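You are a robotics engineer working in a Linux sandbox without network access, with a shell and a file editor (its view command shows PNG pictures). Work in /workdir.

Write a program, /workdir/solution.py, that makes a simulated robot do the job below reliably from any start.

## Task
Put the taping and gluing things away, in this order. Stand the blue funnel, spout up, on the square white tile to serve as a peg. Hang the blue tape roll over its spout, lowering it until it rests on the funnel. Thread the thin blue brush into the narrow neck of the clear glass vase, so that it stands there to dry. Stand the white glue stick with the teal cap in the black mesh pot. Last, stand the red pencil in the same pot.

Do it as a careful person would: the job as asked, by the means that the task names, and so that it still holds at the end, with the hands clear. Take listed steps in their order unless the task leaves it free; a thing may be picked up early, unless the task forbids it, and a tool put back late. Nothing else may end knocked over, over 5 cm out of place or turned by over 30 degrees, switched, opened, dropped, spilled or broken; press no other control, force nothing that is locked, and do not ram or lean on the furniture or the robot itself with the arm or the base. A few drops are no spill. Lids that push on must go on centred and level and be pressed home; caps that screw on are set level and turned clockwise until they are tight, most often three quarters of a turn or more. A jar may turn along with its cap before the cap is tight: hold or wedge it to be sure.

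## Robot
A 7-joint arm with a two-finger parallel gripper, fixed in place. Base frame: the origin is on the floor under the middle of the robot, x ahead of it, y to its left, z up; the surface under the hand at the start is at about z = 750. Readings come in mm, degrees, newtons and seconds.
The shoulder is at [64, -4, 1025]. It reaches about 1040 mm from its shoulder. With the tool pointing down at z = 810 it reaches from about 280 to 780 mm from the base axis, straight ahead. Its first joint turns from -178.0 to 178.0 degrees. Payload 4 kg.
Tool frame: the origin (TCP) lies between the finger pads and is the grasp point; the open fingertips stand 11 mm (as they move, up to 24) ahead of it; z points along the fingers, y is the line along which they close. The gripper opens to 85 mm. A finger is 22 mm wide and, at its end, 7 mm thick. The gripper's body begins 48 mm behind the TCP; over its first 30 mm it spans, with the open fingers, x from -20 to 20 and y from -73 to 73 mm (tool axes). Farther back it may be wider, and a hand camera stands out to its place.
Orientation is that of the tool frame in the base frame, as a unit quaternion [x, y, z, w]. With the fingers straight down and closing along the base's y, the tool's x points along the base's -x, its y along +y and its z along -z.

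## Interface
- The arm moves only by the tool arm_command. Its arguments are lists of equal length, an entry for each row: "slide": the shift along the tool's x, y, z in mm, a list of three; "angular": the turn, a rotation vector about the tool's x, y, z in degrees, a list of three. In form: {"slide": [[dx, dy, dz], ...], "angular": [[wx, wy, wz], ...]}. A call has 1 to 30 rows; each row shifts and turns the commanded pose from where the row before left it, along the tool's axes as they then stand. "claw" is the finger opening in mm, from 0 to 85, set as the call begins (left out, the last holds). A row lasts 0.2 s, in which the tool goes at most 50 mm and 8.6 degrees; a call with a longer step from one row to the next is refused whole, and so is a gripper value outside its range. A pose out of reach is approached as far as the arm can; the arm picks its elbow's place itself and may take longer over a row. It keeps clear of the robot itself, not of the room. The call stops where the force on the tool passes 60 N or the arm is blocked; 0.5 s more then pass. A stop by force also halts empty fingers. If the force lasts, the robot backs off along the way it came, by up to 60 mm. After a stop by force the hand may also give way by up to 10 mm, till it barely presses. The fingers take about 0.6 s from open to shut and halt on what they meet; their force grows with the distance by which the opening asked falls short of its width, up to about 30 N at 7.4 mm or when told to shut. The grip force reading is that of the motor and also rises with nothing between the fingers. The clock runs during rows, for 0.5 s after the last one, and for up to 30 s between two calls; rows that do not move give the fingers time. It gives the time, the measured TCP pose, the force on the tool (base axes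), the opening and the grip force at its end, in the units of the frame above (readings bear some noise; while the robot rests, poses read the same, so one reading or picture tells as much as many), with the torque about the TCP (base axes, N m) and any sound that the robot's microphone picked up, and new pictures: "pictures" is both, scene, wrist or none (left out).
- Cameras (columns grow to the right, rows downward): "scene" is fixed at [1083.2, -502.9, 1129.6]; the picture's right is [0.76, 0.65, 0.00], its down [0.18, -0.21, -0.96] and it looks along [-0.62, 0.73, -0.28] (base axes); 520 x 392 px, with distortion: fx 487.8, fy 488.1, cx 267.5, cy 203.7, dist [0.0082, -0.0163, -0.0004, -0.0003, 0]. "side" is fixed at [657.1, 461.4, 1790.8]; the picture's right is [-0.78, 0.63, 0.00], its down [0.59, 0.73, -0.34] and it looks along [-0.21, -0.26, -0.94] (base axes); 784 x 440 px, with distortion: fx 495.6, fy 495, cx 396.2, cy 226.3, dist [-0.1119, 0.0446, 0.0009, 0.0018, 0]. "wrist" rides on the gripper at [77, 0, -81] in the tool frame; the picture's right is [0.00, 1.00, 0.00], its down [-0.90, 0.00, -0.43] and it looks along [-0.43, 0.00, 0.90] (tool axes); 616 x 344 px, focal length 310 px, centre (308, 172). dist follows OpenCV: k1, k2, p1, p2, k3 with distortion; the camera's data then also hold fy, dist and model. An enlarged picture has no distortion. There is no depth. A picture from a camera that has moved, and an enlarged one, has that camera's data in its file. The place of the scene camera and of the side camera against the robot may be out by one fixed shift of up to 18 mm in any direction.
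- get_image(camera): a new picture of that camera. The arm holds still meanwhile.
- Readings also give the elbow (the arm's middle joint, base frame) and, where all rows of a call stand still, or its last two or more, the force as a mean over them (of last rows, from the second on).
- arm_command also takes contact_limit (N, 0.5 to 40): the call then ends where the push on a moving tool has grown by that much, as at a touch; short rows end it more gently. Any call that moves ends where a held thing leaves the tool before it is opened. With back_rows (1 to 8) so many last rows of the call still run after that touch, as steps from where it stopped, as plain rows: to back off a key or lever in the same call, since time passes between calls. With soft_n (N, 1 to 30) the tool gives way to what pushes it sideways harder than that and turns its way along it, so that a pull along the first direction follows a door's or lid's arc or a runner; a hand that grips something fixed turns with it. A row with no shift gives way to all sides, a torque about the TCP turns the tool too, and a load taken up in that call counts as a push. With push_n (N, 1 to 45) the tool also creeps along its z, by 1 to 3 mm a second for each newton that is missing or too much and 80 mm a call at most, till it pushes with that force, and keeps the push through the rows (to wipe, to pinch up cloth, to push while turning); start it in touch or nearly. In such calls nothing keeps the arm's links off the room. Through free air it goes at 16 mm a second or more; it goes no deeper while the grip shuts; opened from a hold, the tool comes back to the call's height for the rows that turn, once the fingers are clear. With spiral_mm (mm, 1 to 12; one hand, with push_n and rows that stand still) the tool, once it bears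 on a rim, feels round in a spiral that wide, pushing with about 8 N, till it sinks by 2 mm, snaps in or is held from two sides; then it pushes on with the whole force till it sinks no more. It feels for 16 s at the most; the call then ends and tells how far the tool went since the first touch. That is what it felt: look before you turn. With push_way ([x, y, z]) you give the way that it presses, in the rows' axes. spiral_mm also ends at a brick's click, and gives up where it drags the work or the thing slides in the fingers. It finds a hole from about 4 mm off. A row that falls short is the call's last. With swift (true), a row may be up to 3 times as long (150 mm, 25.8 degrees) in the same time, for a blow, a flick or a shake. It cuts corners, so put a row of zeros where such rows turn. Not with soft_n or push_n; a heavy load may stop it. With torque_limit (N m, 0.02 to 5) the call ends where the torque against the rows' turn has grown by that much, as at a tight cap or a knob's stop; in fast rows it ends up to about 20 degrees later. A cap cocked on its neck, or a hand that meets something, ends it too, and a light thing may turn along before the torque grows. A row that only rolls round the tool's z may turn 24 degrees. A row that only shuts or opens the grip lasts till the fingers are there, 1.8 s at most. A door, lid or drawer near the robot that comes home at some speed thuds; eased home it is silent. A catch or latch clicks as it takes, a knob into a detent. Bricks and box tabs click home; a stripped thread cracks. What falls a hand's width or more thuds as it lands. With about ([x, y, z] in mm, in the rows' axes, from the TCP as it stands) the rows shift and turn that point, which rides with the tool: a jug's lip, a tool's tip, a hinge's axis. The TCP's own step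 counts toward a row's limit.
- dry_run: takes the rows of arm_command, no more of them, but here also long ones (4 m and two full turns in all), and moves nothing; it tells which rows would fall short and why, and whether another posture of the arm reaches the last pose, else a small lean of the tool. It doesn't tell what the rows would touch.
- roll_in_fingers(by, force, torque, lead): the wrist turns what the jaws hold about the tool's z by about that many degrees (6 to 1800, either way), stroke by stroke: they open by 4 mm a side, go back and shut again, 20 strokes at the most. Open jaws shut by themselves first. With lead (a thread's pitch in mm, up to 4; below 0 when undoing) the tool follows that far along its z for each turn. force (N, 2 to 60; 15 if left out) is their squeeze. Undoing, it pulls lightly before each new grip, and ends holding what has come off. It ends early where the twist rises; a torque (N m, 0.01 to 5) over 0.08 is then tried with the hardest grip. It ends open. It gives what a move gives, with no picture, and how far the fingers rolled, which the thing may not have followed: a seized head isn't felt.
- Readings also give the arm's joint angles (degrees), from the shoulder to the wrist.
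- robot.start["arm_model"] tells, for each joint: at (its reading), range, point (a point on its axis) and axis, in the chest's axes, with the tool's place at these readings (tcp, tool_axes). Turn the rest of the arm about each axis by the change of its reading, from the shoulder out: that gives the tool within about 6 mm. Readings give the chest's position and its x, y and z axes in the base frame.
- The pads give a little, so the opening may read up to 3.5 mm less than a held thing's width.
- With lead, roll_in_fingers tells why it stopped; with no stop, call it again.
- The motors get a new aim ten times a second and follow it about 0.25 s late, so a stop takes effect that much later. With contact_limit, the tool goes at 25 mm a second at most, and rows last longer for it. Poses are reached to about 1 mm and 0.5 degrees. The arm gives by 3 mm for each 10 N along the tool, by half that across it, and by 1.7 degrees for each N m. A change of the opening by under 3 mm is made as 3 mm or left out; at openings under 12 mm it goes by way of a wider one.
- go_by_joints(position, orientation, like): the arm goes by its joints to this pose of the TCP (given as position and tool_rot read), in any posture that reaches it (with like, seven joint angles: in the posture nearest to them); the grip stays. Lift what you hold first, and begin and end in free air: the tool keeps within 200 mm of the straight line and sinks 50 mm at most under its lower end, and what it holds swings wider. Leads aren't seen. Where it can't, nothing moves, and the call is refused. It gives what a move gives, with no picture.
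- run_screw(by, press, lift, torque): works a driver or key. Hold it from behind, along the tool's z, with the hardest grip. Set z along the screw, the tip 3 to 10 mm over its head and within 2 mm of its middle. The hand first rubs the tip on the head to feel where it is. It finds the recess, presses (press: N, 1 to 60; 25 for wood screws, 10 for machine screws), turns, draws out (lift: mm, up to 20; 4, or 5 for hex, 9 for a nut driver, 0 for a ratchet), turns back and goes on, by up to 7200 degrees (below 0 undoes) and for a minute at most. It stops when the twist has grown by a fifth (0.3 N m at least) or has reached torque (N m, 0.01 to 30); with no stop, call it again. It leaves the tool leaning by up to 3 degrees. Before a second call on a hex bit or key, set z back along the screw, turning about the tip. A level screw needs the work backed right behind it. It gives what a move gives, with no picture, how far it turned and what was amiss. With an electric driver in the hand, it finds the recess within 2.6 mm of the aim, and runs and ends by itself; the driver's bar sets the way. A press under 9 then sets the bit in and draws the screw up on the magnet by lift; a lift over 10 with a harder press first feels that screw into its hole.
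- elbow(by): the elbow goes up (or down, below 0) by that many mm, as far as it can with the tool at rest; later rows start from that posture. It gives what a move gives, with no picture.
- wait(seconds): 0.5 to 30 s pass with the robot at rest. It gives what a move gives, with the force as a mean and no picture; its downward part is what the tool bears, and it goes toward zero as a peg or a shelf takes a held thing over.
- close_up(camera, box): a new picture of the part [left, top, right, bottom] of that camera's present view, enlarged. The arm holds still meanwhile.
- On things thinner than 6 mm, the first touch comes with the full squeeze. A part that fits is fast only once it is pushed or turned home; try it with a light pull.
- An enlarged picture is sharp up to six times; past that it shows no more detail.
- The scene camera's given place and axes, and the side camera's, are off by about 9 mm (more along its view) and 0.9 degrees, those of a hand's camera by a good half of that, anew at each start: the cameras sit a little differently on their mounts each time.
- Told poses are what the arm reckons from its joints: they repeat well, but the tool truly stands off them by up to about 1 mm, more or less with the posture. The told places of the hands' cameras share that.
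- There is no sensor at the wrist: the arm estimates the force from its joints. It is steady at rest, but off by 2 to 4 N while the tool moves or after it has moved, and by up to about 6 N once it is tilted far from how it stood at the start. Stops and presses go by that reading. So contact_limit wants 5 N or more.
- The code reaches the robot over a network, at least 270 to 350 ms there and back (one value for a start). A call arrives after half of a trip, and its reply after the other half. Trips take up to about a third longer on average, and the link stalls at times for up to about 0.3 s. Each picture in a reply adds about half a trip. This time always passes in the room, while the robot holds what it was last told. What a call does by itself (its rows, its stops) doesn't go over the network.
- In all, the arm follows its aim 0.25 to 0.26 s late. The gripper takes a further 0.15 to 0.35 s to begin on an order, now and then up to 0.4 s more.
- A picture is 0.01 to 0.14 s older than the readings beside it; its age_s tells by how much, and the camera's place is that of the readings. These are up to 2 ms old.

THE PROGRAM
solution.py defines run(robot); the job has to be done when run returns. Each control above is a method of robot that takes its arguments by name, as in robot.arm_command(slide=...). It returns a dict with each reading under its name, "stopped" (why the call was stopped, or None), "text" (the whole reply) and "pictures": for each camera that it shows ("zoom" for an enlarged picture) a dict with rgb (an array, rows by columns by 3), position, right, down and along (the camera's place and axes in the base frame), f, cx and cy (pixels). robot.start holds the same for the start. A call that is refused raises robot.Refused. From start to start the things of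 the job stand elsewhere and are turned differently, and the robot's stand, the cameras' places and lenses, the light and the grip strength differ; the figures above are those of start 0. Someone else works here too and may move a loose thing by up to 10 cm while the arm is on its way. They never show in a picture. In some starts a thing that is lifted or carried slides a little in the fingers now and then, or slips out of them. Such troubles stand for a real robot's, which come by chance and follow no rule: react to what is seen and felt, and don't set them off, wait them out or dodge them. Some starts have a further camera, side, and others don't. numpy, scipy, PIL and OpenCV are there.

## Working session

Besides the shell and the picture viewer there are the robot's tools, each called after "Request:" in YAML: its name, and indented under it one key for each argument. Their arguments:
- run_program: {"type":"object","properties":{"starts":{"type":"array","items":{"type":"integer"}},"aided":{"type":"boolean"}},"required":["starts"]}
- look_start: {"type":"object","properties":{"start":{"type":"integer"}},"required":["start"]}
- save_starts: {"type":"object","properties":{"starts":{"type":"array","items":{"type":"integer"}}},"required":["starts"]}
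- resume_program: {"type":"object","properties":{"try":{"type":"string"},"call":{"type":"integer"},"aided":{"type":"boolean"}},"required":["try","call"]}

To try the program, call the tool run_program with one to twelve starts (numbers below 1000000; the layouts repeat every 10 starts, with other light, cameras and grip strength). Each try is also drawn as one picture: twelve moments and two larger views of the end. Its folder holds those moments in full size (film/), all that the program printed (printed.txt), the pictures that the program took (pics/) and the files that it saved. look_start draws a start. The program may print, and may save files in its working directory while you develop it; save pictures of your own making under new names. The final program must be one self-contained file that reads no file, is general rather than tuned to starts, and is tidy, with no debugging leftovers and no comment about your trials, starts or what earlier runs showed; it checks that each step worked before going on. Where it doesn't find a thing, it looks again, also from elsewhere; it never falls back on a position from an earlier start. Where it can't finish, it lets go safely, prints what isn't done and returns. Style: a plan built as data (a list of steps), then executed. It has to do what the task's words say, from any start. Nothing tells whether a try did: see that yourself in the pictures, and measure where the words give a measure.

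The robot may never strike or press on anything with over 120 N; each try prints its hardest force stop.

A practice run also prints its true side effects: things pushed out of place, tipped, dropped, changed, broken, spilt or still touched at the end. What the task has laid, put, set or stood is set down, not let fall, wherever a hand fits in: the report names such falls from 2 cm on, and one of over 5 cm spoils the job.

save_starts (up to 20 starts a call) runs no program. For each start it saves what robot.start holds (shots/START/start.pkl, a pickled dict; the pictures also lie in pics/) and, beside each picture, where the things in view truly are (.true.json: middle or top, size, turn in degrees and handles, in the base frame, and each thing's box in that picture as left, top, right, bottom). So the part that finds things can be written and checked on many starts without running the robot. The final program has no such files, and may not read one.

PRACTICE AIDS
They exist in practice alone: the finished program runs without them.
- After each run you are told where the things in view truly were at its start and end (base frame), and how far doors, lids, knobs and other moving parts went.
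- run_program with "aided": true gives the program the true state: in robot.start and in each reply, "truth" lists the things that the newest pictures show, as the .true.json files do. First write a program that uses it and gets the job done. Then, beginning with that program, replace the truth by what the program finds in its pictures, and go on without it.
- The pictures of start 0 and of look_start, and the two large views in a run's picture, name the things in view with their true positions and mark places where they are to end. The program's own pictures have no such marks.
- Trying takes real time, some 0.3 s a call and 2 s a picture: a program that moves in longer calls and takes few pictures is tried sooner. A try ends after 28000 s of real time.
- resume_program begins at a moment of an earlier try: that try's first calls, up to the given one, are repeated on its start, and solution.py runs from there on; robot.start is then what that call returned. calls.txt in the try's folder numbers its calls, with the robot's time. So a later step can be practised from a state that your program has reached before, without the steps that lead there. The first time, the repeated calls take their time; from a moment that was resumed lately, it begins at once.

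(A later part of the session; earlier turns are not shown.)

```bash
cd /workdir && cat parts/10_geometry.py parts/20_kin.py parts/30_motion.py
```

```text
"""Put the taping and gluing things away.

The hand camera is calibrated on the table top, every thing is found by matching
its known shape to the pictures, and the steps of PLAN are carried out in order,
each one checked by a fresh look. Units are millimetres, degrees and newtons.
"""
from contextlib import suppress
from dataclasses import dataclass, field
from itertools import product

import cv2
import numpy as np
from scipy.optimize import least_squares
from scipy.spatial.transform import Rotation

UP = np.array([0.0, 0.0, 1.0])
TABLE = 750.0


class Trouble(Exception):
    """A try at a step has failed; the step may be tried again."""


class Slipped(Trouble):
    """The held thing has left the fingers."""


# ---------------------------------------------------------------- geometry

def unit(v):
    v = np.asarray(v, float)
    return v / np.maximum(np.linalg.norm(v, axis=-1, keepdims=True), 1e-9)


def heading(angle):
    """Level unit vector(s) at a compass angle."""
    a = np.radians(angle)
    return np.stack([np.cos(a), np.sin(a), np.zeros_like(a)], -1)


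def azimuth(v):
    return np.degrees(np.arctan2(v[..., 1], v[..., 0]))


def angle_between(a, b):
    return np.degrees(np.arccos(np.clip(np.sum(unit(a) * unit(b), -1), -1, 1)))


def level_distance(a, b):
    return float(np.hypot(*(np.asarray(a) - b)[:2]))


def turn(axis, angle):
    """Rotation matrices about one axis."""
    x, y, z = unit(axis)
    k = np.array([[0, -z, y], [z, 0, -x], [-y, x, 0]])
    a = np.radians(np.asarray(angle, float))[..., None, None]
    return np.eye(3) + np.sin(a) * k + (1 - np.cos(a)) * (k @ k)


def pointing(yaw, pitch=0.0, roll=0.0):
    """Tool pointing down with its camera on the side `yaw`.

    A positive pitch swings the fingers toward that side, which puts the camera
    on top; roll leans the tool about the level line toward that side.
    """
    return turn(UP, yaw) @ turn([1, 0, 0], roll) @ turn([0, 1, 0], -pitch) @ np.diag([1.0, -1, -1])


def pose(position, rotation):
    out = np.eye(4)
    out[:3, :3], out[:3, 3] = rotation, position
    return out


def shifted(frame, by):
    return pose(frame[:3, 3] + by, frame[:3, :3])


def apply(frame, points):
    return points @ np.swapaxes(frame[..., :3, :3], -1, -2) + (
        frame[..., :3, 3] if np.ndim(points) == 1 else frame[..., None, :3, 3])


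def turn_between(a, b):
    """Rotation vector (degrees, in a's axes) that leads from pose a to pose b."""
    return Rotation.from_matrix(a[:3, :3].T @ b[:3, :3]).as_rotvec(degrees=True)


def straight(a, b, step=40.0, angle=8.0):
    """Poses along the straight way from a to b, both included."""
    shift, spin = b[:3, 3] - a[:3, 3], turn_between(a, b)
    count = int(max(1, np.ceil(np.linalg.norm(shift) / step), np.ceil(np.linalg.norm(spin) / angle)))
    return np.array([pose(a[:3, 3] + s * shift,
                          a[:3, :3] @ Rotation.from_rotvec(s * spin, degrees=True).as_matrix())
                     for s in np.linspace(0, 1, count + 1)])


# ---------------------------------------------------------------- the arm's model

def finger_reach(opening):
    """How far the fingertips stand ahead of the TCP."""
    return 24.0 - 13.0 * (opening / 85.0) ** 2.4


def hand_balls(opening):
    """Balls (x, y, z, radius, height needed over the table) that cover the hand."""
    half, tip = opening / 2, finger_reach(opening)
    balls = [(0, 0, -65, 23, 45), (0, 25, -85, 23, 45), (0, -25, -85, 23, 45),
             (0, 0, -122, 40, 65), (-42, 0, -103, 25, 48), (60, 0, -113, 15, 40),
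             (82, 0, -101, 24, 48), (58, 22, -152, 28, 55), (58, -22, -152, 28, 55)]
    balls += [(0, 0, z, 44, 80) for z in (-165, -205, -245)] + [(0, 0, -305, 58, 100)]
    for side in (-1, 1):
        balls += [(x, side * (half + 6), tip - back, 8, -99) for x in (-5, 5) for back in (7, 19, 31)]
        balls += [(0, side * (half + 14), tip - 48, 17, 20), (0, side * (37 + 0.5 * half), -42, 18, 30),
                  (0, side * (51 + 0.2 * half), -68, 20, 40)]
    return np.array(balls, float)


class Kinematics:
    """Forward and inverse kinematics of the shoulder-elbow-wrist arm.

    A posture is fixed by the upper arm's twist (joint 3) and the side to which
    the wrist bends (the sign of joint 6).
    """

    def __init__(self, start):
        model = start["arm_model"]
        self.chest = np.array(start["chest position"], float)
        self.at, self.axes = np.array(model["at"]), np.array(model["axis"])
        self.points = np.array(model["point"]) + self.chest
        self.range = np.array(model["range"])
        self.tool = pose(np.array(model["tcp"]) + self.chest, np.array(model["tool_axes"]).T)
        self.upright, joints = self.forward(np.zeros(7))
        self.shoulder = np.array([*joints[0, :2], joints[1, 2]])
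        self.upper, self.fore = joints[3, 2] - joints[1, 2], joints[5, 2] - joints[3, 2]
        self.hand = self.upright[2, 3] - joints[5, 2]

    def forward(self, q):
        """Tool pose(s) and the places of the seven joints."""
        frame, joints = np.broadcast_to(np.eye(4), q.shape[:-1] + (4, 4)), []
        for i, (axis, point) in enumerate(zip(self.axes, self.points)):
            joints.append(apply(frame, point))
            link = np.zeros(frame.shape)
            link[..., :3, :3] = turn(axis, q[..., i] - self.at[i])
            link[..., :3, 3], link[..., 3, 3] = point - link[..., :3, :3] @ point, 1
            frame = frame @ link
        return frame @ self.tool, np.stack(joints, -2)

    def inverse(self, frames, twist, side):
        """Joint angles for the poses; out of reach, the elbow comes out straight."""
        wrist = frames[..., :3, 3] - self.hand * frames[..., :3, 2] - self.shoulder
        twist = np.broadcast_to(np.radians(twist), wrist.shape[:-1])
        for last in (False, True):
            span = np.sum(wrist ** 2, -1) - self.upper ** 2 - self.fore ** 2
            elbow = np.arccos(np.clip(span / (2 * self.upper * self.fore), -1, 1))
            x, y = self.fore * np.sin(elbow) * np.cos(twist), -self.fore * np.sin(elbow) * np.sin(twist)
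            z = self.upper + self.fore * np.cos(elbow)
            lean = np.arccos(np.clip(wrist[..., 2] / np.hypot(x, z), -1, 1)) - np.arctan2(x, z)
            pan = np.arctan2(wrist[..., 1], wrist[..., 0]) - np.arctan2(y, x * np.cos(lean) + z * np.sin(lean))
            arm = np.degrees([pan, lean, twist, elbow])
            forearm = turn(UP, arm[0]) @ turn([0, 1, 0], arm[1]) @ turn(-UP, arm[2]) @ turn([0, 1, 0], arm[3])
            m = np.swapaxes(forearm, -1, -2) @ frames[..., :3, :3] @ self.upright[:3, :3].T
            rest = np.degrees([-np.arctan2(side * m[..., 1, 2], side * m[..., 0, 2]),
                               side * np.arccos(np.clip(m[..., 2, 2], -1, 1)),
                               -np.arctan2(side * m[..., 2, 1], -side * m[..., 2, 0])])
            q = np.stack([*arm, *rest], -1)
            if not last:
                miss = frames[..., :3, 3] - self.forward(q)[0][..., :3, 3]
                wrist = wrist + miss * (elbow > 0)[..., None]
        return q

    def slack(self, q):
        """Degrees left to the nearest joint limit, stretched elbow or straight wrist."""
        room = np.minimum(q - self.range[:, 0], self.range[:, 1] - q)
        room[..., 0] = np.minimum(room[..., 0], 135 - np.abs(q[..., 0]))
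        room[..., 3] = np.minimum(room[..., 3], q[..., 3] - 6)
        return np.minimum(room.min(-1), np.abs(q[..., 5]) - 8)

    def balls(self, q, hand):
        """Centres of the hand's balls and of balls along the arm, with radii and heights needed."""
        frames, joints = self.forward(q)
        arm = [joints[..., a, :] + s * (joints[..., a + 2, :] - joints[..., a, :])
               for a, shares in ((1, (0.6, 0.8)), (3, (0.0, 0.2, 0.4, 0.6, 0.8))) for s in shares]
        centres = np.concatenate([apply(frames, hand[:, :3]), np.stack(arm, -2)], -2)
        return centres, np.append(hand[:, 3], [60] * 7), np.append(hand[:, 4], [150] * 7)


# ---------------------------------------------------------------- motion

NO_LOAD = np.zeros((0, 5))


@dataclass
class Way:
    """Tool poses to be run through in a straight line, and the posture to begin them in."""
    frames: np.ndarray
    joints: np.ndarray
    cost: float
    index: int


class Arm:
    """Moves the arm among the known things without touching them."""

    POSTURES = list(product((0, -25, 25, -50, 50, -75, 75), (1, -1)))

    def __init__(self, robot, things):
        self.robot, self.things = robot, things
        self.reply = robot.start
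        self.model = Kinematics(robot.start)
        self.load, self.least_opening = NO_LOAD, 0.0

    @property
    def frame(self):
        return pose(self.reply["position"], Rotation.from_quat(self.reply["tool_rot"]).as_matrix())

    @property
    def joints(self):
        return np.array(self.reply["joint angles"], float)

    @property
    def opening(self):
        return self.reply["width"]

    def clearance(self, q, hand, handled=()):
        """Least gap between the arm and the table or the things on it; fingers may come near `handled` things."""
        centres, radii, heights = self.model.balls(q, hand)
        gap = (centres[..., 2] - TABLE - heights).min(-1) + 15
        for name, thing in self.things.items():
            gaps = thing.distance(centres) - radii
            gap = np.minimum(gap, (gaps[..., heights > 25] + 10 if name in handled else gaps).min(-1))
        return gap

    def in_the_way(self, q, hand, eye, points):
        """Whether the arm hides the points (one for each posture) from a camera."""
        centres, radii, _ = self.model.balls(q, hand)
        sight = (points - eye)[:, None]
        share = np.clip(np.sum((centres - eye) * sight, -1) / np.sum(sight ** 2, -1), 0, 1)
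        return (np.linalg.norm(eye + share[..., None] * sight - centres, axis=-1) < radii + 15).any(-1)

    def rate(self, options, opening, handled=(), extra=0.0, shown=None):
        """For each option (a row of poses), its best Way; the cost is infinite where there is none.

        `shown` is a camera's place and points of the tool frame that it should see at the first pose.
        """
        options = np.asarray(options)
        hand, effort, costs, firsts = hand_balls(opening), 0.1 if len(self.load) else 0.04, [], []
        for twist, side in self.POSTURES:
            q = self.model.inverse(options, twist, side)
            slack = self.model.slack(q).min(-1)
            good = (slack > 2) & (np.abs(np.diff(q, axis=1)).max((1, 2), initial=0) < 60)
            gap = np.full(len(q), -1.0)
            if good.any():
                gap[good] = self.clearance(q[good], hand, handled).min(-1)
                if len(self.load):
                    gap[good] = np.minimum(gap[good], self.clearance(q[good, 0], self.load))
            cost = (0.12 * np.maximum(20 - slack, 0) ** 2 + 0.06 * np.maximum(30 - gap, 0) ** 2
                    + 0.1 * abs(twist) + effort * (np.abs(q[:, 0] - self.joints).max(-1)
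                                                   + 100 * (side * self.joints[5] < 0)) + extra)
            for point in shown[1] if shown else ():
                cost = cost + 40 * self.in_the_way(q[:, 0], hand, shown[0], apply(options[:, 0], point))
            costs.append(np.where(gap > 2, cost, np.inf))
            firsts.append(q[:, 0])
        best = np.argmin(costs, 0)
        return [Way(options[i], firsts[b][i], costs[b][i], i) for i, b in enumerate(best)]

    def choose(self, options, opening, handled=(), extra=0.0, shown=None):
        way = min(self.rate(options, opening, handled, extra, shown), key=lambda w: w.cost)
        if not np.isfinite(way.cost):
            raise Trouble("no clear posture reaches the place")
        return way

    def check_load(self):
        if len(self.load) and self.opening < self.least_opening:
            raise Slipped("it slipped out of the fingers")

    def follow(self, frames, **options):
        """Run through the poses; returns why the arm stopped, or None."""
        for first in range(0, len(frames), 30):
            part = [self.frame, *frames[first:first + 30]]
            slide = [(a[:3, :3].T @ (b[:3, 3] - a[:3, 3])).tolist() for a, b in zip(part, part[1:])]
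            angular = [turn_between(a, b).tolist() for a, b in zip(part, part[1:])]
            self.reply = self.robot.arm_command(slide=slide, angular=angular, **options)
            self.check_load()
            if self.reply["stopped"]:
                return self.reply["stopped"]
        return None

    def line(self, goal, step=35.0, **options):
        return self.follow(straight(self.frame, goal, step, 7.0)[1:], **options)

    def reach(self, goal, step=35.0):
        """Go straight to a pose, and make sure of having got there."""
        for allowed in (1.5, 2.0, 3.0, 6.0):
            stopped = self.line(goal, step)
            if stopped:
                raise Trouble(f"the arm stopped: {stopped}")
            if np.linalg.norm(self.frame[:3, 3] - goal[:3, 3]) < allowed:
                return
        raise Trouble("the arm fell short")

    def lower(self, goal, slow=12.0, limit=6.0):
        """Go straight toward a pose, its last part slowly, until a touch; returns the way that is left."""
        def left():
            return float(np.linalg.norm(goal[:3, 3] - self.frame[:3, 3]))

        stopped = None
        if left() > slow + 3:
            near = shifted(goal, slow * unit(self.frame[:3, 3] - goal[:3, 3]))
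            stopped = self.line(near, 5.0, contact_limit=limit + 2)
        if not stopped:
            stopped = self.line(goal, 1.2, contact_limit=limit)
        return left()

    def grip(self, opening):
        self.reply = self.robot.arm_command(slide=[[0, 0, 0]], angular=[[0, 0, 0]], claw=float(opening))
        return self.opening

    def posture_along(self, frames, first, last):
        """Joint angles along a straight way between two postures, or None if the arm can't follow it."""
        side = np.sign(last[5])
        q = self.model.inverse(frames, np.linspace(first[2], last[2], len(frames)), side)
        smooth = np.abs(np.diff([first, *q, last], axis=0)).max() < 25
        return q if smooth and self.model.slack(q).min() > 0 else None

    def raised(self, frame, q, lift):
        """The pose raised by `lift`, drawn in toward the shoulder where the reach asks for it."""
        inward = -heading(azimuth(frame[:3, 3] - self.model.shoulder))
        for pull in (0, 0.3, 0.6) if lift else ():
            frames = straight(frame, shifted(frame, lift * (UP + pull * inward)), 20)
            path = self.model.inverse(frames, q[2], np.sign(q[5]))
            if self.posture_along(frames, q, path[-1]) is not None:
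                return frames[-1], path
        return (None, None) if lift else (frame, q[None])

    def route(self, goal, joints):
        """The lowest clear route to a posture: up, across (straight or by joints), and down."""
        hand = np.vstack([hand_balls(self.opening), self.load])
        ends = self.clearance(np.array([self.joints, joints]), hand).min()
        lifts, routes = (0, 30, 70, 120, 180, 250), []
        ups = [self.raised(self.frame, self.joints, lift) for lift in lifts]
        downs = [self.raised(goal, joints, lift) for lift in lifts]
        for (lift_a, (a, up)), (lift_b, (b, down)) in product(zip(lifts, ups), zip(lifts, downs)):
            if a is None or b is None:
                continue
            sweep = np.linspace(up[-1], down[-1], int(np.abs(up[-1] - down[-1]).max() / 2) + 2)
            for by_joints, across in ((False, self.posture_along(straight(a, b, 15, 4), up[-1], down[-1])),
                                      (True, sweep)):
                if across is not None:
                    gap = self.clearance(across, hand).min()
                    gap_ends = self.clearance(np.vstack([up, down]), hand).min()
                    if gap > min(ends - 2, 8) and gap_ends > min(ends - 2, 5):
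                        cost = lift_a + lift_b + 150 * by_joints + 12 * max(35 - gap, 0)
                        routes.append((cost, a, b, across if by_joints else None))
        if not routes:
            raise Trouble("no clear route")
        return min(routes, key=lambda r: r[0])[1:]

    def swing(self, joints, goal):
        """Go by the joints to the pose `goal` in that posture; a leg that is refused is made shorter."""
        leg = 70.0
        for _ in range(40):
            rest = joints - self.joints
            legs = int(np.abs(rest).max() / leg) + 1
            q = self.joints + rest / legs
            frame = goal if legs == 1 else self.model.forward(q)[0]
            try:
                self.reply = self.robot.go_by_joints(
                    position=frame[:3, 3].tolist(), like=q.tolist(),
                    orientation=Rotation.from_matrix(frame[:3, :3]).as_quat().tolist())
            except self.robot.Refused:
                leg = np.abs(rest).max() / legs / 1.9
                if leg < 2:
                    break
                continue
            self.check_load()
            if self.reply["stopped"]:
                raise Trouble(f"the arm stopped: {self.reply['stopped']}")
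            if legs == 1:
                return
            leg = min(2 * leg, 70)
        raise Trouble("the arm found no way by its joints")

    def travel(self, way):
        """Go through free air to the first pose of a Way, in its posture."""
        goal = way.frames[0]
        above_here, above_goal, sweep = self.route(goal, way.joints)
        if level_distance(above_here[:3, 3], self.frame[:3, 3]) + above_here[2, 3] - self.frame[2, 3] > 5:
            self.reach(above_here)
        if sweep is None:
            self.line(above_goal)
        else:
            self.swing(sweep[-1], above_goal)
        wanted = self.model.inverse(above_goal, way.joints[2], np.sign(way.joints[5]))
        if np.abs(self.joints - wanted).max() > 10:
            self.swing(wanted, above_goal)
        if np.linalg.norm(self.frame[:3, 3] - goal[:3, 3]) > 1.5:
            self.reach(goal)
```

```bash
cd /workdir && cat parts/40_view.py parts/50_shapes.py
```

```text
# ---------------------------------------------------------------- pictures

def hand_boxes(opening):
    """Corners of boxes, in the tool frame, that cover the fingers and their links."""
    half, tip = opening / 2, finger_reach(opening)
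    spans = [(13, half - 1, half + 15, tip - 40, tip + 2), (16, half - 1, half + 36, tip - 60, tip - 36),
             (22, 0, 76, -62, tip - 56)]
    return [np.array(list(product((-x, x), (side * y0, side * y1), (z0, z1))), float)
            for x, y0, y1, z0, z1 in spans for side in (-1, 1)]


def ramp(x, low, high):
    return np.clip((x - low) / (high - low), 0, 1)


def colour_map(rgb, name):
    """How well each pixel fits a colour, from 0 to 1."""
    r, g, b = np.moveaxis(np.log(rgb.astype(np.float32) + 8), -1, 0)
    grey = ramp(np.hypot(r - g, b - g), 0.3, 0.16)
    bright = rgb.max(-1).astype(np.float32)
    return {"blue": ramp(b - r, 0.18, 0.42) * ramp(b - g, 0.08, 0.22),
            "teal": ramp(g - r, 0.12, 0.32) * ramp(np.abs(b - g), 0.25, 0.12),
            "red": ramp(r - g, 0.45, 0.9),
            "tan": ramp(g - b, 0.15, 0.28) * ramp(r - g, 0.08, 0.16),
            "pale": grey * ramp(bright, 90, 140),
            "white": grey * ramp(bright, 150, 190),
            "dark": grey * ramp(bright, 140, 100)}[name]


def edge_map(rgb):
    """Each pixel's edge direction as a double-angle vector: near 1 long on a clear edge, near 0 elsewhere."""
    smooth = cv2.GaussianBlur(np.sqrt(rgb.astype(np.float32)), (0, 0), 0.7)
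    gx, gy = (cv2.Scharr(smooth, cv2.CV_32F, dx, 1 - dx) for dx in (1, 0))
    xx, yy, xy = (cv2.GaussianBlur(p.sum(-1), (0, 0), 0.7) for p in (gx * gx, gy * gy, gx * gy))
    energy = xx + yy
    strength = np.sqrt(energy * cv2.dilate(energy, np.ones((5, 5)))) + 2 * np.median(energy) + 1e-3
    return np.stack([xx - yy, 2 * xy], -1) / strength[..., None]


class View:
    """An undistorted picture with its camera."""

    def __init__(self, picture, tool=None, opening=None):
        self.rgb, self.f = picture["rgb"], picture["f"]
        self.centre = np.array([picture["cx"], picture["cy"]]) - 0.5
        self.told = pose(picture["position"], np.array([picture[k] for k in ("right", "down", "along")]).T)
        self.tool, self.opening, self.maps = tool, opening, {}
        self.correct(np.eye(4))

    def correct(self, error):
        """Set the camera's pose to the told one, corrected by `error` (in the camera's axes)."""
        self.camera = self.told @ error
        self.position = self.camera[:3, 3]
        self.free = np.ones(self.rgb.shape[:2], np.uint8)
        if self.tool is not None:
            for box in hand_boxes(self.opening):
                corners = np.clip(self.project(apply(self.tool, box)), -9999, 9999)
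                cv2.fillConvexPoly(self.free, cv2.convexHull(corners.astype(np.int32)), 0)
        self.free[:2] = self.free[-2:] = self.free[:, :2] = self.free[:, -2:] = 0

    def map(self, name, blur):
        """The edge map or a colour map, blurred by about so many pixels."""
        level = int(np.clip(np.round(2 * np.log2(max(blur, 0.5))), -2, 7))
        if name not in self.maps:
            self.maps[name] = edge_map(self.rgb) if name == "edge" else colour_map(self.rgb, name)
        if (name, level) not in self.maps:
            sigma = 2 ** (level / 2)
            gain = np.hypot(1, sigma / 1.5) if name == "edge" else 1
            self.maps[name, level] = np.float32(gain) * cv2.GaussianBlur(self.maps[name], (0, 0), sigma)
        return self.maps[name, level]

    def frames(self, points):
        """Whether the points lie within the picture."""
        pixels = self.project(points)
        return ((pixels > 0) & (pixels < self.free.shape[::-1])).all(-1)

    def sees(self, points):
        """Whether the points lie within the picture and aren't behind the fingers."""
        u, v = np.moveaxis(np.round(self.project(points)).astype(int), -1, 0)
        rows, columns = self.free.shape
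        return self.free[np.clip(v, 0, rows - 1), np.clip(u, 0, columns - 1)] > 0

    def project(self, points):
        local = (points - self.position) @ self.camera[:3, :3]
        return self.centre + self.f * local[..., :2] / np.maximum(local[..., 2:], 1.0)

    def rays(self, pixels):
        """Lines of sight in the camera's axes."""
        flat = (pixels - self.centre) / self.f
        return np.concatenate([flat, np.ones_like(flat[..., :1])], -1)


def on_plane(camera, rays, height):
    rays = rays @ camera[:3, :3].T
    return camera[:3, 3] + rays * ((height - camera[2, 3]) / rays[..., 2:])


def small_pose(x):
    return pose(x[:3], Rotation.from_rotvec(x[3:6], degrees=True).as_matrix())


def calibrate_hand_camera(views):
    """The hand camera's mounting error, from marks on the table top that show in several views."""
    sift, marks = cv2.SIFT_create(2500, contrastThreshold=0.012, enable_precise_upscale=True), []
    for view in views:
        smooth = cv2.GaussianBlur(view.rgb, (0, 0), 3).astype(np.float32)
        wood = (smooth[..., 0] > 1.15 * smooth[..., 2]) & (view.free > 0)
        grey = cv2.createCLAHE(3.0, (8, 4)).apply(view.rgb[..., 0].copy())
        keys, looks = sift.detectAndCompute(grey, wood.astype(np.uint8))
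        if len(keys) > 10:
            rays = view.rays(np.array([k.pt for k in keys]))
            marks.append((view, rays, looks, on_plane(view.told, rays, TABLE)))
    pairs = []
    for i, (view_a, rays_a, looks_a, at_a) in enumerate(marks):
        for view_b, rays_b, looks_b, at_b in marks[:i]:
            near = np.linalg.norm(at_a[:, None] - at_b, axis=-1) < 45
            found = cv2.BFMatcher().knnMatch(looks_a, looks_b, 2, near.astype(np.uint8))
            good = [m[0] for m in found if len(m) == 2 and m[0].distance < 0.65 * m[1].distance]
            if good:
                pairs.append((view_a.told, rays_a[[m.queryIdx for m in good]],
                              view_b.told, rays_b[[m.trainIdx for m in good]]))
    if not pairs:
        raise Trouble("the pictures have no marks in common")

    def misses(x):
        error = small_pose(x)
        gaps = [(on_plane(a @ error, ra, TABLE) - on_plane(b @ error, rb, TABLE))[:, :2].ravel()
                for a, ra, b, rb in pairs]
        return np.concatenate([*gaps, x / [8, 8, 8, 1, 1, 1]])

    x = np.zeros(6)
    for scale in (6.0, 2.0, 0.8):
        x = least_squares(misses, x, loss="cauchy", f_scale=scale).x
    return small_pose(x)


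# ---------------------------------------------------------------- shapes
# All loose things are round about an axis. A shape is a list of probes, each a
# place on it where a picture should show an edge or a colour (or, with a negative
# weight, should not): (what, weight, radius, height, angle, slope, outward).
# The angle counts from the side that faces the camera. A probe with a slope lies
# on the outline. With `outward` set it shows only where a wall of that slope does.

def ring(what, radius, height, weight=1.0, count=16, outward=np.nan):
    return [(what, weight, radius, height, a, np.nan, outward)
            for a in (np.arange(count) + 0.5) * 2 * np.pi / count]


def outline(what, profile, count, weight=1.0, beyond=0.0):
    radii, heights = np.array(profile, float).T
    at = heights[0] + (np.arange(count) + 0.5) / count * (heights[-1] - heights[0])
    slopes = np.interp(at + 0.5, heights, radii) - np.interp(at - 0.5, heights, radii)
    return [(what, weight, np.interp(z, heights, radii) + beyond, z, side, slope, np.nan)
            for z, slope in zip(at, slopes) for side in (-1, 1)]


def spine(what, low, high, count, weight=1.0, radius=0.0):
    return [(what, weight, radius, z, 0, np.nan, 0 if radius else np.nan)
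            for z in low + (np.arange(count) + 0.5) / count * (high - low)]


class Shape:
    def __init__(self, solid, probes, mark, enough):
        """`solid` lists cylinders (radius, from, to); `mark` is a colour and where on the axis it shows;
        `enough` is the least score of a true match."""
        self.solid, self.mark, self.enough = solid, mark, enough
        self.length, self.radius = solid[-1][2], max(s[0] for s in solid)
        self.groups = {what: np.array([p[1:] for p in probes if p[0] == what], np.float32).T
                       for what in dict.fromkeys(p[0] for p in probes)}
        self.weight = sum(max(p[1], 0) for p in probes)

    def evidence(self, view, origins, axes, blur):
        """Summed evidence, and summed weight of the probes in sight, for poses of the shape in one view."""
        origin = ((origins - view.position) @ view.camera[:3, :3]).astype(np.float32)[:, None]
        axis = (axes @ view.camera[:3, :3]).astype(np.float32)[:, None]
        rise = -np.sum(origin * axis, -1)
        front = -origin - rise[..., None] * axis
        apart = np.maximum(np.linalg.norm(front, axis=-1), 1e-3)
        front = front / apart[..., None]
        flank = np.cross(axis, front)
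        pixels = blur * view.f / np.median(np.linalg.norm(origin + axis * self.length / 2, axis=-1))
        total, seen = 0, 0
        for what, (weight, radius, height, angle, slope, outward) in self.groups.items():
            rim = np.isnan(slope)
            lean = np.nan_to_num(slope)
            cos = np.where(rim, np.cos(angle), (radius + lean * (rise - height)) / apart)
            sin = np.where(rim, np.sin(angle), angle * np.sqrt(np.maximum(1 - cos ** 2, 0)))
            turned_away = apart * cos - radius - outward * (rise - height) < 0
            hidden = (np.abs(cos) > 1) | (turned_away & ((rise > 0) | (height > 15)))
            spoke = cos[..., None] * front + sin[..., None] * flank
            point = origin + radius[:, None] * spoke + height[:, None] * axis
            flat = point[..., :2] / np.maximum(point[..., 2:], 1)
            where = (view.centre + view.f * flat).astype(np.float32)
            shown = cv2.remap(view.free, where, None, cv2.INTER_NEAREST) * ~hidden
            value = cv2.remap(view.map(what, pixels), where, None, cv2.INTER_LINEAR)
            if what == "edge":
                along = np.where(rim[:, None], cos[..., None] * flank - sin[..., None] * front,
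                                 lean[:, None] * spoke + axis)
                x, y = np.moveaxis(along[..., :2] - flat * along[..., 2:], -1, 0)
                value = -(value[..., 0] * (x * x - y * y) + value[..., 1] * 2 * x * y) / (x * x + y * y + 1e-6)
            total = total + (value * shown) @ weight
            seen = seen + shown @ np.maximum(weight, 0)
        return total, seen

    def score(self, views, origins, axes, blur):
        """How well each pose fits the views: about 0 by chance, 1 at the most."""
        axes = np.broadcast_to(axes, origins.shape)
        total, seen = np.zeros(len(origins)), np.full(len(origins), 0.25 * self.weight)
        for view in views:
            ends = origins[:, None] + axes[:, None] * (self.length * np.array([0.1, 0.5, 0.9]))[:, None]
            near = np.flatnonzero(view.frames(ends).any(1) | (len(origins) < 700))
            for part in np.split(near, np.arange(4000, len(near), 4000)) if len(near) else ():
                more, weight = self.evidence(view, origins[part], axes[part], blur)
                total[part] += more
                seen[part] += weight
        return total / seen


CONE = [(55, 8), (9, 71)]
SPOUT = [(8.4, 73), (6, 124)]
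HANDLE = [(1.3, 0), (2.4, 30), (3.2, 60), (4, 100), (4.7, 135), (4.4, 150), (3.7, 165)]
FLASK = [(34.5, 5), (34.5, 20), (33.5, 37), (31, 47), (21, 66), (10.5, 80)]
NECK = [(8.8, 86), (8.5, 132), (11, 146)]
BORE = [(6.3, 86), (6, 132), (8.5, 146)]

SHAPES = {
    "funnel": Shape(
        [(78, 0, 6), (52, 6, 22), (42, 22, 40), (28, 40, 58), (15, 58, 72), (9, 72, 125)],
        ring("edge", 57.5, 5, 1, 24, -0.73) + outline("edge", CONE, 5) + outline("edge", SPOUT, 5)
        + ring("edge", 3.8, 125, 1, 12) + ring("blue", 50, 15, 0.7, 12, -0.73) + ring("blue", 25, 49, 0.7, 8, -0.73)
        + spine("blue", 80, 120, 4, 1, 7) + ring("blue", 66, 0, -0.5, 12, -0.73), ("blue", 50), 0.45),
    "tape": Shape(
        [(56, 0, 25)],
        ring("edge", 56, 25, 0.7, 20) + ring("edge", 41, 25, 1, 20) + ring("edge", 38, 25, 0.7, 20)
        + ring("edge", 56, 0, 0.7, 20, 0) + ring("blue", 48.5, 25, 1.5, 16) + ring("blue", 36, 25, -0.5), None, 0.42),
    "vase": Shape(
        [(35, 0, 55), (26, 55, 80), (13, 80, 150)],
        ring("edge", 12.2, 149.5, 1.2, 20) + ring("edge", 9.4, 149.5, 1.1, 20) + ring("edge", 6, 140, 1.4, 12)
        + ring("edge", 32.3, 41, 0.8, 20) + ring("edge", 32.5, 10.5, 0.25, 16) + ring("edge", 34.3, 2, 0.6, 20, 0)
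        + outline("edge", FLASK, 7, 0.5) + outline("edge", NECK, 6, 1.3) + outline("edge", BORE, 6, 1.3)
        + ring("dark", 11, 149, 1.5, 12) + ring("edge", 41, 10, -0.4), None, 0.25),
    "pot": Shape(
        [(40, 0, 98)],
        ring("edge", 40, 96, 1, 24) + ring("edge", 37.5, 98, 0.7, 24) + ring("edge", 40, 7, 0.8, 20)
        + outline("edge", [(39, 10), (39, 88)], 5, 0.7) + ring("dark", 38.7, 96, 0.7) + ring("dark", 24, 3, 0.7, 10)
        + ring("dark", 50, 0, -0.7, 12, 0), None, 0.38),
    "glue": Shape(
        [(12.5, 0, 97)],
        outline("edge", [(12.3, 2), (12.3, 92)], 7) + ring("edge", 12.4, 94, 1, 12) + ring("edge", 12.5, 59, 1, 8, 0)
        + ring("edge", 12.3, 0, 0.7, 8, 0) + ring("teal", 7, 90, 0.6, 6) + spine("teal", 63, 90, 4, 1.5, 12)
        + spine("pale", 24, 56, 4, 1.2, 12) + spine("pale", 2, 12, 2, 1, 12) + ring("teal", 19, 96, -0.4, 8, 0.3),
        ("teal", 80), 0.36),
    "brush": Shape(
        [(5, 0, 225)],
        outline("edge", HANDLE, 14, 0.6) + outline("edge", [(3, 167), (2.6, 196), (3.5, 205), (1, 225)], 5, 0.5)
        + spine("blue", 1, 165, 24) + outline("blue", HANDLE, 8, -0.6, 5) + spine("blue", -8, -1, 3, -1)
        + spine("blue", 166.5, 174, 3, -1) + spine("blue", 158, 165, 3) + spine("pale", 168, 195, 4, 0.5)
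        + spine("tan", 198, 220, 5), ("blue", 120), 0.48),
    "pencil": Shape(
        [(4, 0, 176)],
        outline("edge", [(3.8, 1), (3.8, 160)], 14, 0.6) + outline("edge", [(3.7, 161), (1.3, 174)], 2, 0.6)
        + spine("red", 25, 160, 20, 1.5) + outline("red", [(3.8, 25), (3.8, 160)], 10, -0.75, 4)
        + spine("pale", 11, 23, 4) + spine("red", 11, 23, 4, -1) + spine("tan", 162, 172, 4)
        + spine("red", 162, 172, 4, -1), ("red", 90), 0.48),
}

FUNNEL_ON_ITS_SIDE = Shape(
    SHAPES["funnel"].solid,
    ring("edge", 57.5, 1, 0.6, 24, -0.73) + outline("edge", CONE, 6) + outline("edge", SPOUT, 6, 1.3)
    + spine("blue", 15, 70, 5) + spine("blue", 72, 123, 8, 1.5) + outline("blue", CONE, 4, 0.7, -7)
    + outline("blue", CONE, 4, -1, 9) + outline("blue", [(8, 90), (6, 124)], 4, -1.5, 6)
    + spine("blue", 135, 145, 2, -1.5), ("blue", 50), 0.56)

# The ways to lie: the shape, the slope of its axis and the height of its foot over the ground.
RESTS = {"funnel": [(FUNNEL_ON_ITS_SIDE, -22.5, 53)],
         "tape": [(SHAPES["tape"], 90 - tilt, 56 * np.sin(np.radians(tilt))) for tilt in (10, 25, 40)],
         **{name: [(SHAPES[name], 0, SHAPES[name].radius)] for name in ("glue", "brush", "pencil")}}


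@dataclass
class Thing:
    """A shape at a pose: the middle of its foot (or lower end), and its axis."""
    shape: Shape
    origin: np.ndarray
    axis: np.ndarray = field(default_factory=UP.copy)
    score: float = 0.0

    def at(self, height):
        return self.origin + height * self.axis

    @property
    def middle(self):
        return self.at(self.shape.length / 2)

    @property
    def upright(self):
        return self.axis[2] > 0.7

    def moved(self, frame):
        return Thing(self.shape, apply(frame, self.origin), frame[:3, :3] @ self.axis, self.score)

    def distance(self, points):
        along = (points - self.origin) @ self.axis
        across = np.linalg.norm(points - self.origin - along[..., None] * self.axis, axis=-1)
        return np.min([np.hypot(np.maximum(across - radius, 0), along - np.clip(along, low, high))
                       for radius, low, high in self.shape.solid], 0)


def refine(thing, views, shifts, spins=(), coarse=3.0, fine=0.2, pivot=None):
    """Best fit near a pose; it may shift along `shifts` and turn about `spins` through a point of its axis."""
    shape, shifts = thing.shape, np.reshape(shifts, (-1, 3))
    pivot = shape.length / 2 if pivot is None else pivot
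    lever = max(pivot, shape.length - pivot, shape.radius)
    reach = 2 if len(shifts) + len(spins) < 4 else 1
    grid = np.array(list(product(range(-reach, reach + 1), repeat=len(shifts) + len(spins))), float)
    step, walks = coarse, 0
    while step >= fine:
        spin = step / lever * grid[:, len(shifts):] @ np.reshape(spins, (-1, 3))
        axes = unit(thing.axis + np.cross(spin, thing.axis))
        origins = thing.at(pivot) + step * grid[:, :len(shifts)] @ shifts - pivot * axes
        scores = shape.score(views, origins, axes, max(0.6 * step, 0.45))
        best = int(np.argmax(scores - 1e-6 * np.abs(grid).sum(1)))
        thing = Thing(shape, origins[best], axes[best], scores[best])
        walks += 1
        if np.abs(grid[best]).max() < reach or walks > 4:
            step, walks = step / 2, 0
    return thing


LEVEL = np.eye(3)[:2]


def patch(centre, radius, step):
    """Level grid of points in a disc."""
    ticks = np.arange(-radius // step, radius // step + 1) * step
    grid = np.stack(np.meshgrid(ticks, ticks, [0.0]), -1).reshape(-1, 3)
    return centre + grid[np.linalg.norm(grid, axis=1) <= radius]


def colour_at(views, points, name, blur):
    """Mean fit to a colour at points in space, over the views that see them."""
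    total, count = np.zeros(len(points)), np.full(len(points), 0.3)
    for view in views:
        seen = view.sees(points)
        u, v = np.round(view.project(points[seen])).astype(int).T
        total[seen] += view.map(name, blur * view.f / (view.position[2] - TABLE))[v, u]
        count += seen
    return total / count


def peaks(origins, scores, count, apart=15.0):
    """Indices of the best-scoring places that lie well apart."""
    scores, found = scores.copy(), []
    for _ in range(min(count, len(scores))):
        found.append(int(np.argmax(scores)))
        scores[np.linalg.norm(origins - origins[found[-1]], axis=1) < apart] = -np.inf
    return found


def find_standing(shape, views, places):
    """The best fit of the shape standing on one of the places."""
    if shape.mark:
        colour = colour_at(views, places + shape.mark[1] * UP, shape.mark[0], 2)
        places = places[np.argsort(-colour)[:6000]]
    scores = shape.score(views, places, UP, 2.0)
    fits = [refine(Thing(shape, places[i]), views, LEVEL, coarse=1.6) for i in peaks(places, scores, 4)]
    return max(fits, key=lambda t: t.score)


def find_lying(views, places, shape, slope, rise):
    """The best fit of the shape lying over one of the places, in one of its ways to rest."""
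    colour, height = shape.mark or ("blue", shape.length)
    fat = shape.radius > 20
    places = places[::5 if fat else 1] + (rise + height * np.sin(np.radians(slope))) * UP
    fit = colour_at(views, places, colour, 2 if fat else 1) if shape.mark else colour_at(views, places, colour, 30)
    if not fat:
        fit = fit - 0.8 * colour_at(views, places, colour, 2.5 * shape.radius)
    places = places[np.argsort(-fit)[:1200 if fat else 700]]
    yaws = np.arange(0, 360, 8.0 if fat else 3.0)
    axes = np.tile(np.cos(np.radians(slope)) * heading(yaws) + np.sin(np.radians(slope)) * UP, (len(places), 1))
    origins = np.repeat(places, len(yaws), 0) - height * axes
    scores = shape.score(views, origins, axes, 3.0 if fat else 2.0)
    fits = [refine(Thing(shape, origins[i], axes[i]), views, LEVEL, [UP]) for i in peaks(origins, scores, 4)]
    return max(fits, key=lambda t: t.score)


def find_inside(shape, views, holder, floor, foot_radius, mouth_radius):
    """The best fit of a long shape standing on the floor of a holder; in doubt, the most upright one."""
    feet = patch(holder.at(floor), foot_radius, 3.0)
    mouths = patch(holder.at(holder.shape.length), mouth_radius, 2.5)
    origins = np.repeat(feet, len(mouths), 0)
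    axes = unit(np.tile(mouths, (len(feet), 1)) - origins)
    best = int(np.argmax(shape.score(views, origins, axes, 2.0) - angle_between(axes, UP) / 200))
    return refine(Thing(shape, origins[best], axes[best]), views, LEVEL, LEVEL, 1.0, 0.5)


@dataclass
class Tile:
    centre: np.ndarray
    yaw: float
    score: float
    HALF, THICKNESS, ENOUGH = 100.0, 8.0, 0.55

    def margin(self, points):
        """How far inside the tile's rim the points lie."""
        local = (points - self.centre) @ turn(UP, self.yaw)
        return self.HALF - np.abs(local[..., :2]).max(-1)


def find_tile(views, centre, radius):
    """The best fit of a white square: white just inside its rim, not white just outside."""
    ticks = np.arange(-radius - 160, radius + 160, 3.0)
    grid = np.stack(np.meshgrid(ticks, ticks, [0.0]), -1)[:, :, 0] + [*centre[:2], TABLE + Tile.THICKNESS]
    white = colour_at(views, grid.reshape(-1, 3), "white", 1).reshape(grid.shape[:2]).astype(np.float32)
    around = np.stack(np.meshgrid(*[np.arange(-53, 54) * 3.0] * 2, [0.0]), -1)[:, :, 0]
    tiles = []
    for yaw in range(0, 90, 3):
        margin = Tile(np.zeros(3), yaw, 0).margin(around)
        inner, outer = (margin > 0) & (margin < 20), (margin < 0) & (margin > -12)
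        fit = cv2.filter2D(white, -1, (inner / inner.sum() - outer / outer.sum()).astype(np.float32),
                           borderType=cv2.BORDER_CONSTANT)
        tiles.append(Tile(grid[np.unravel_index(np.argmax(fit), fit.shape)], yaw, float(fit.max())))
    return max(tiles, key=lambda t: t.score)
```

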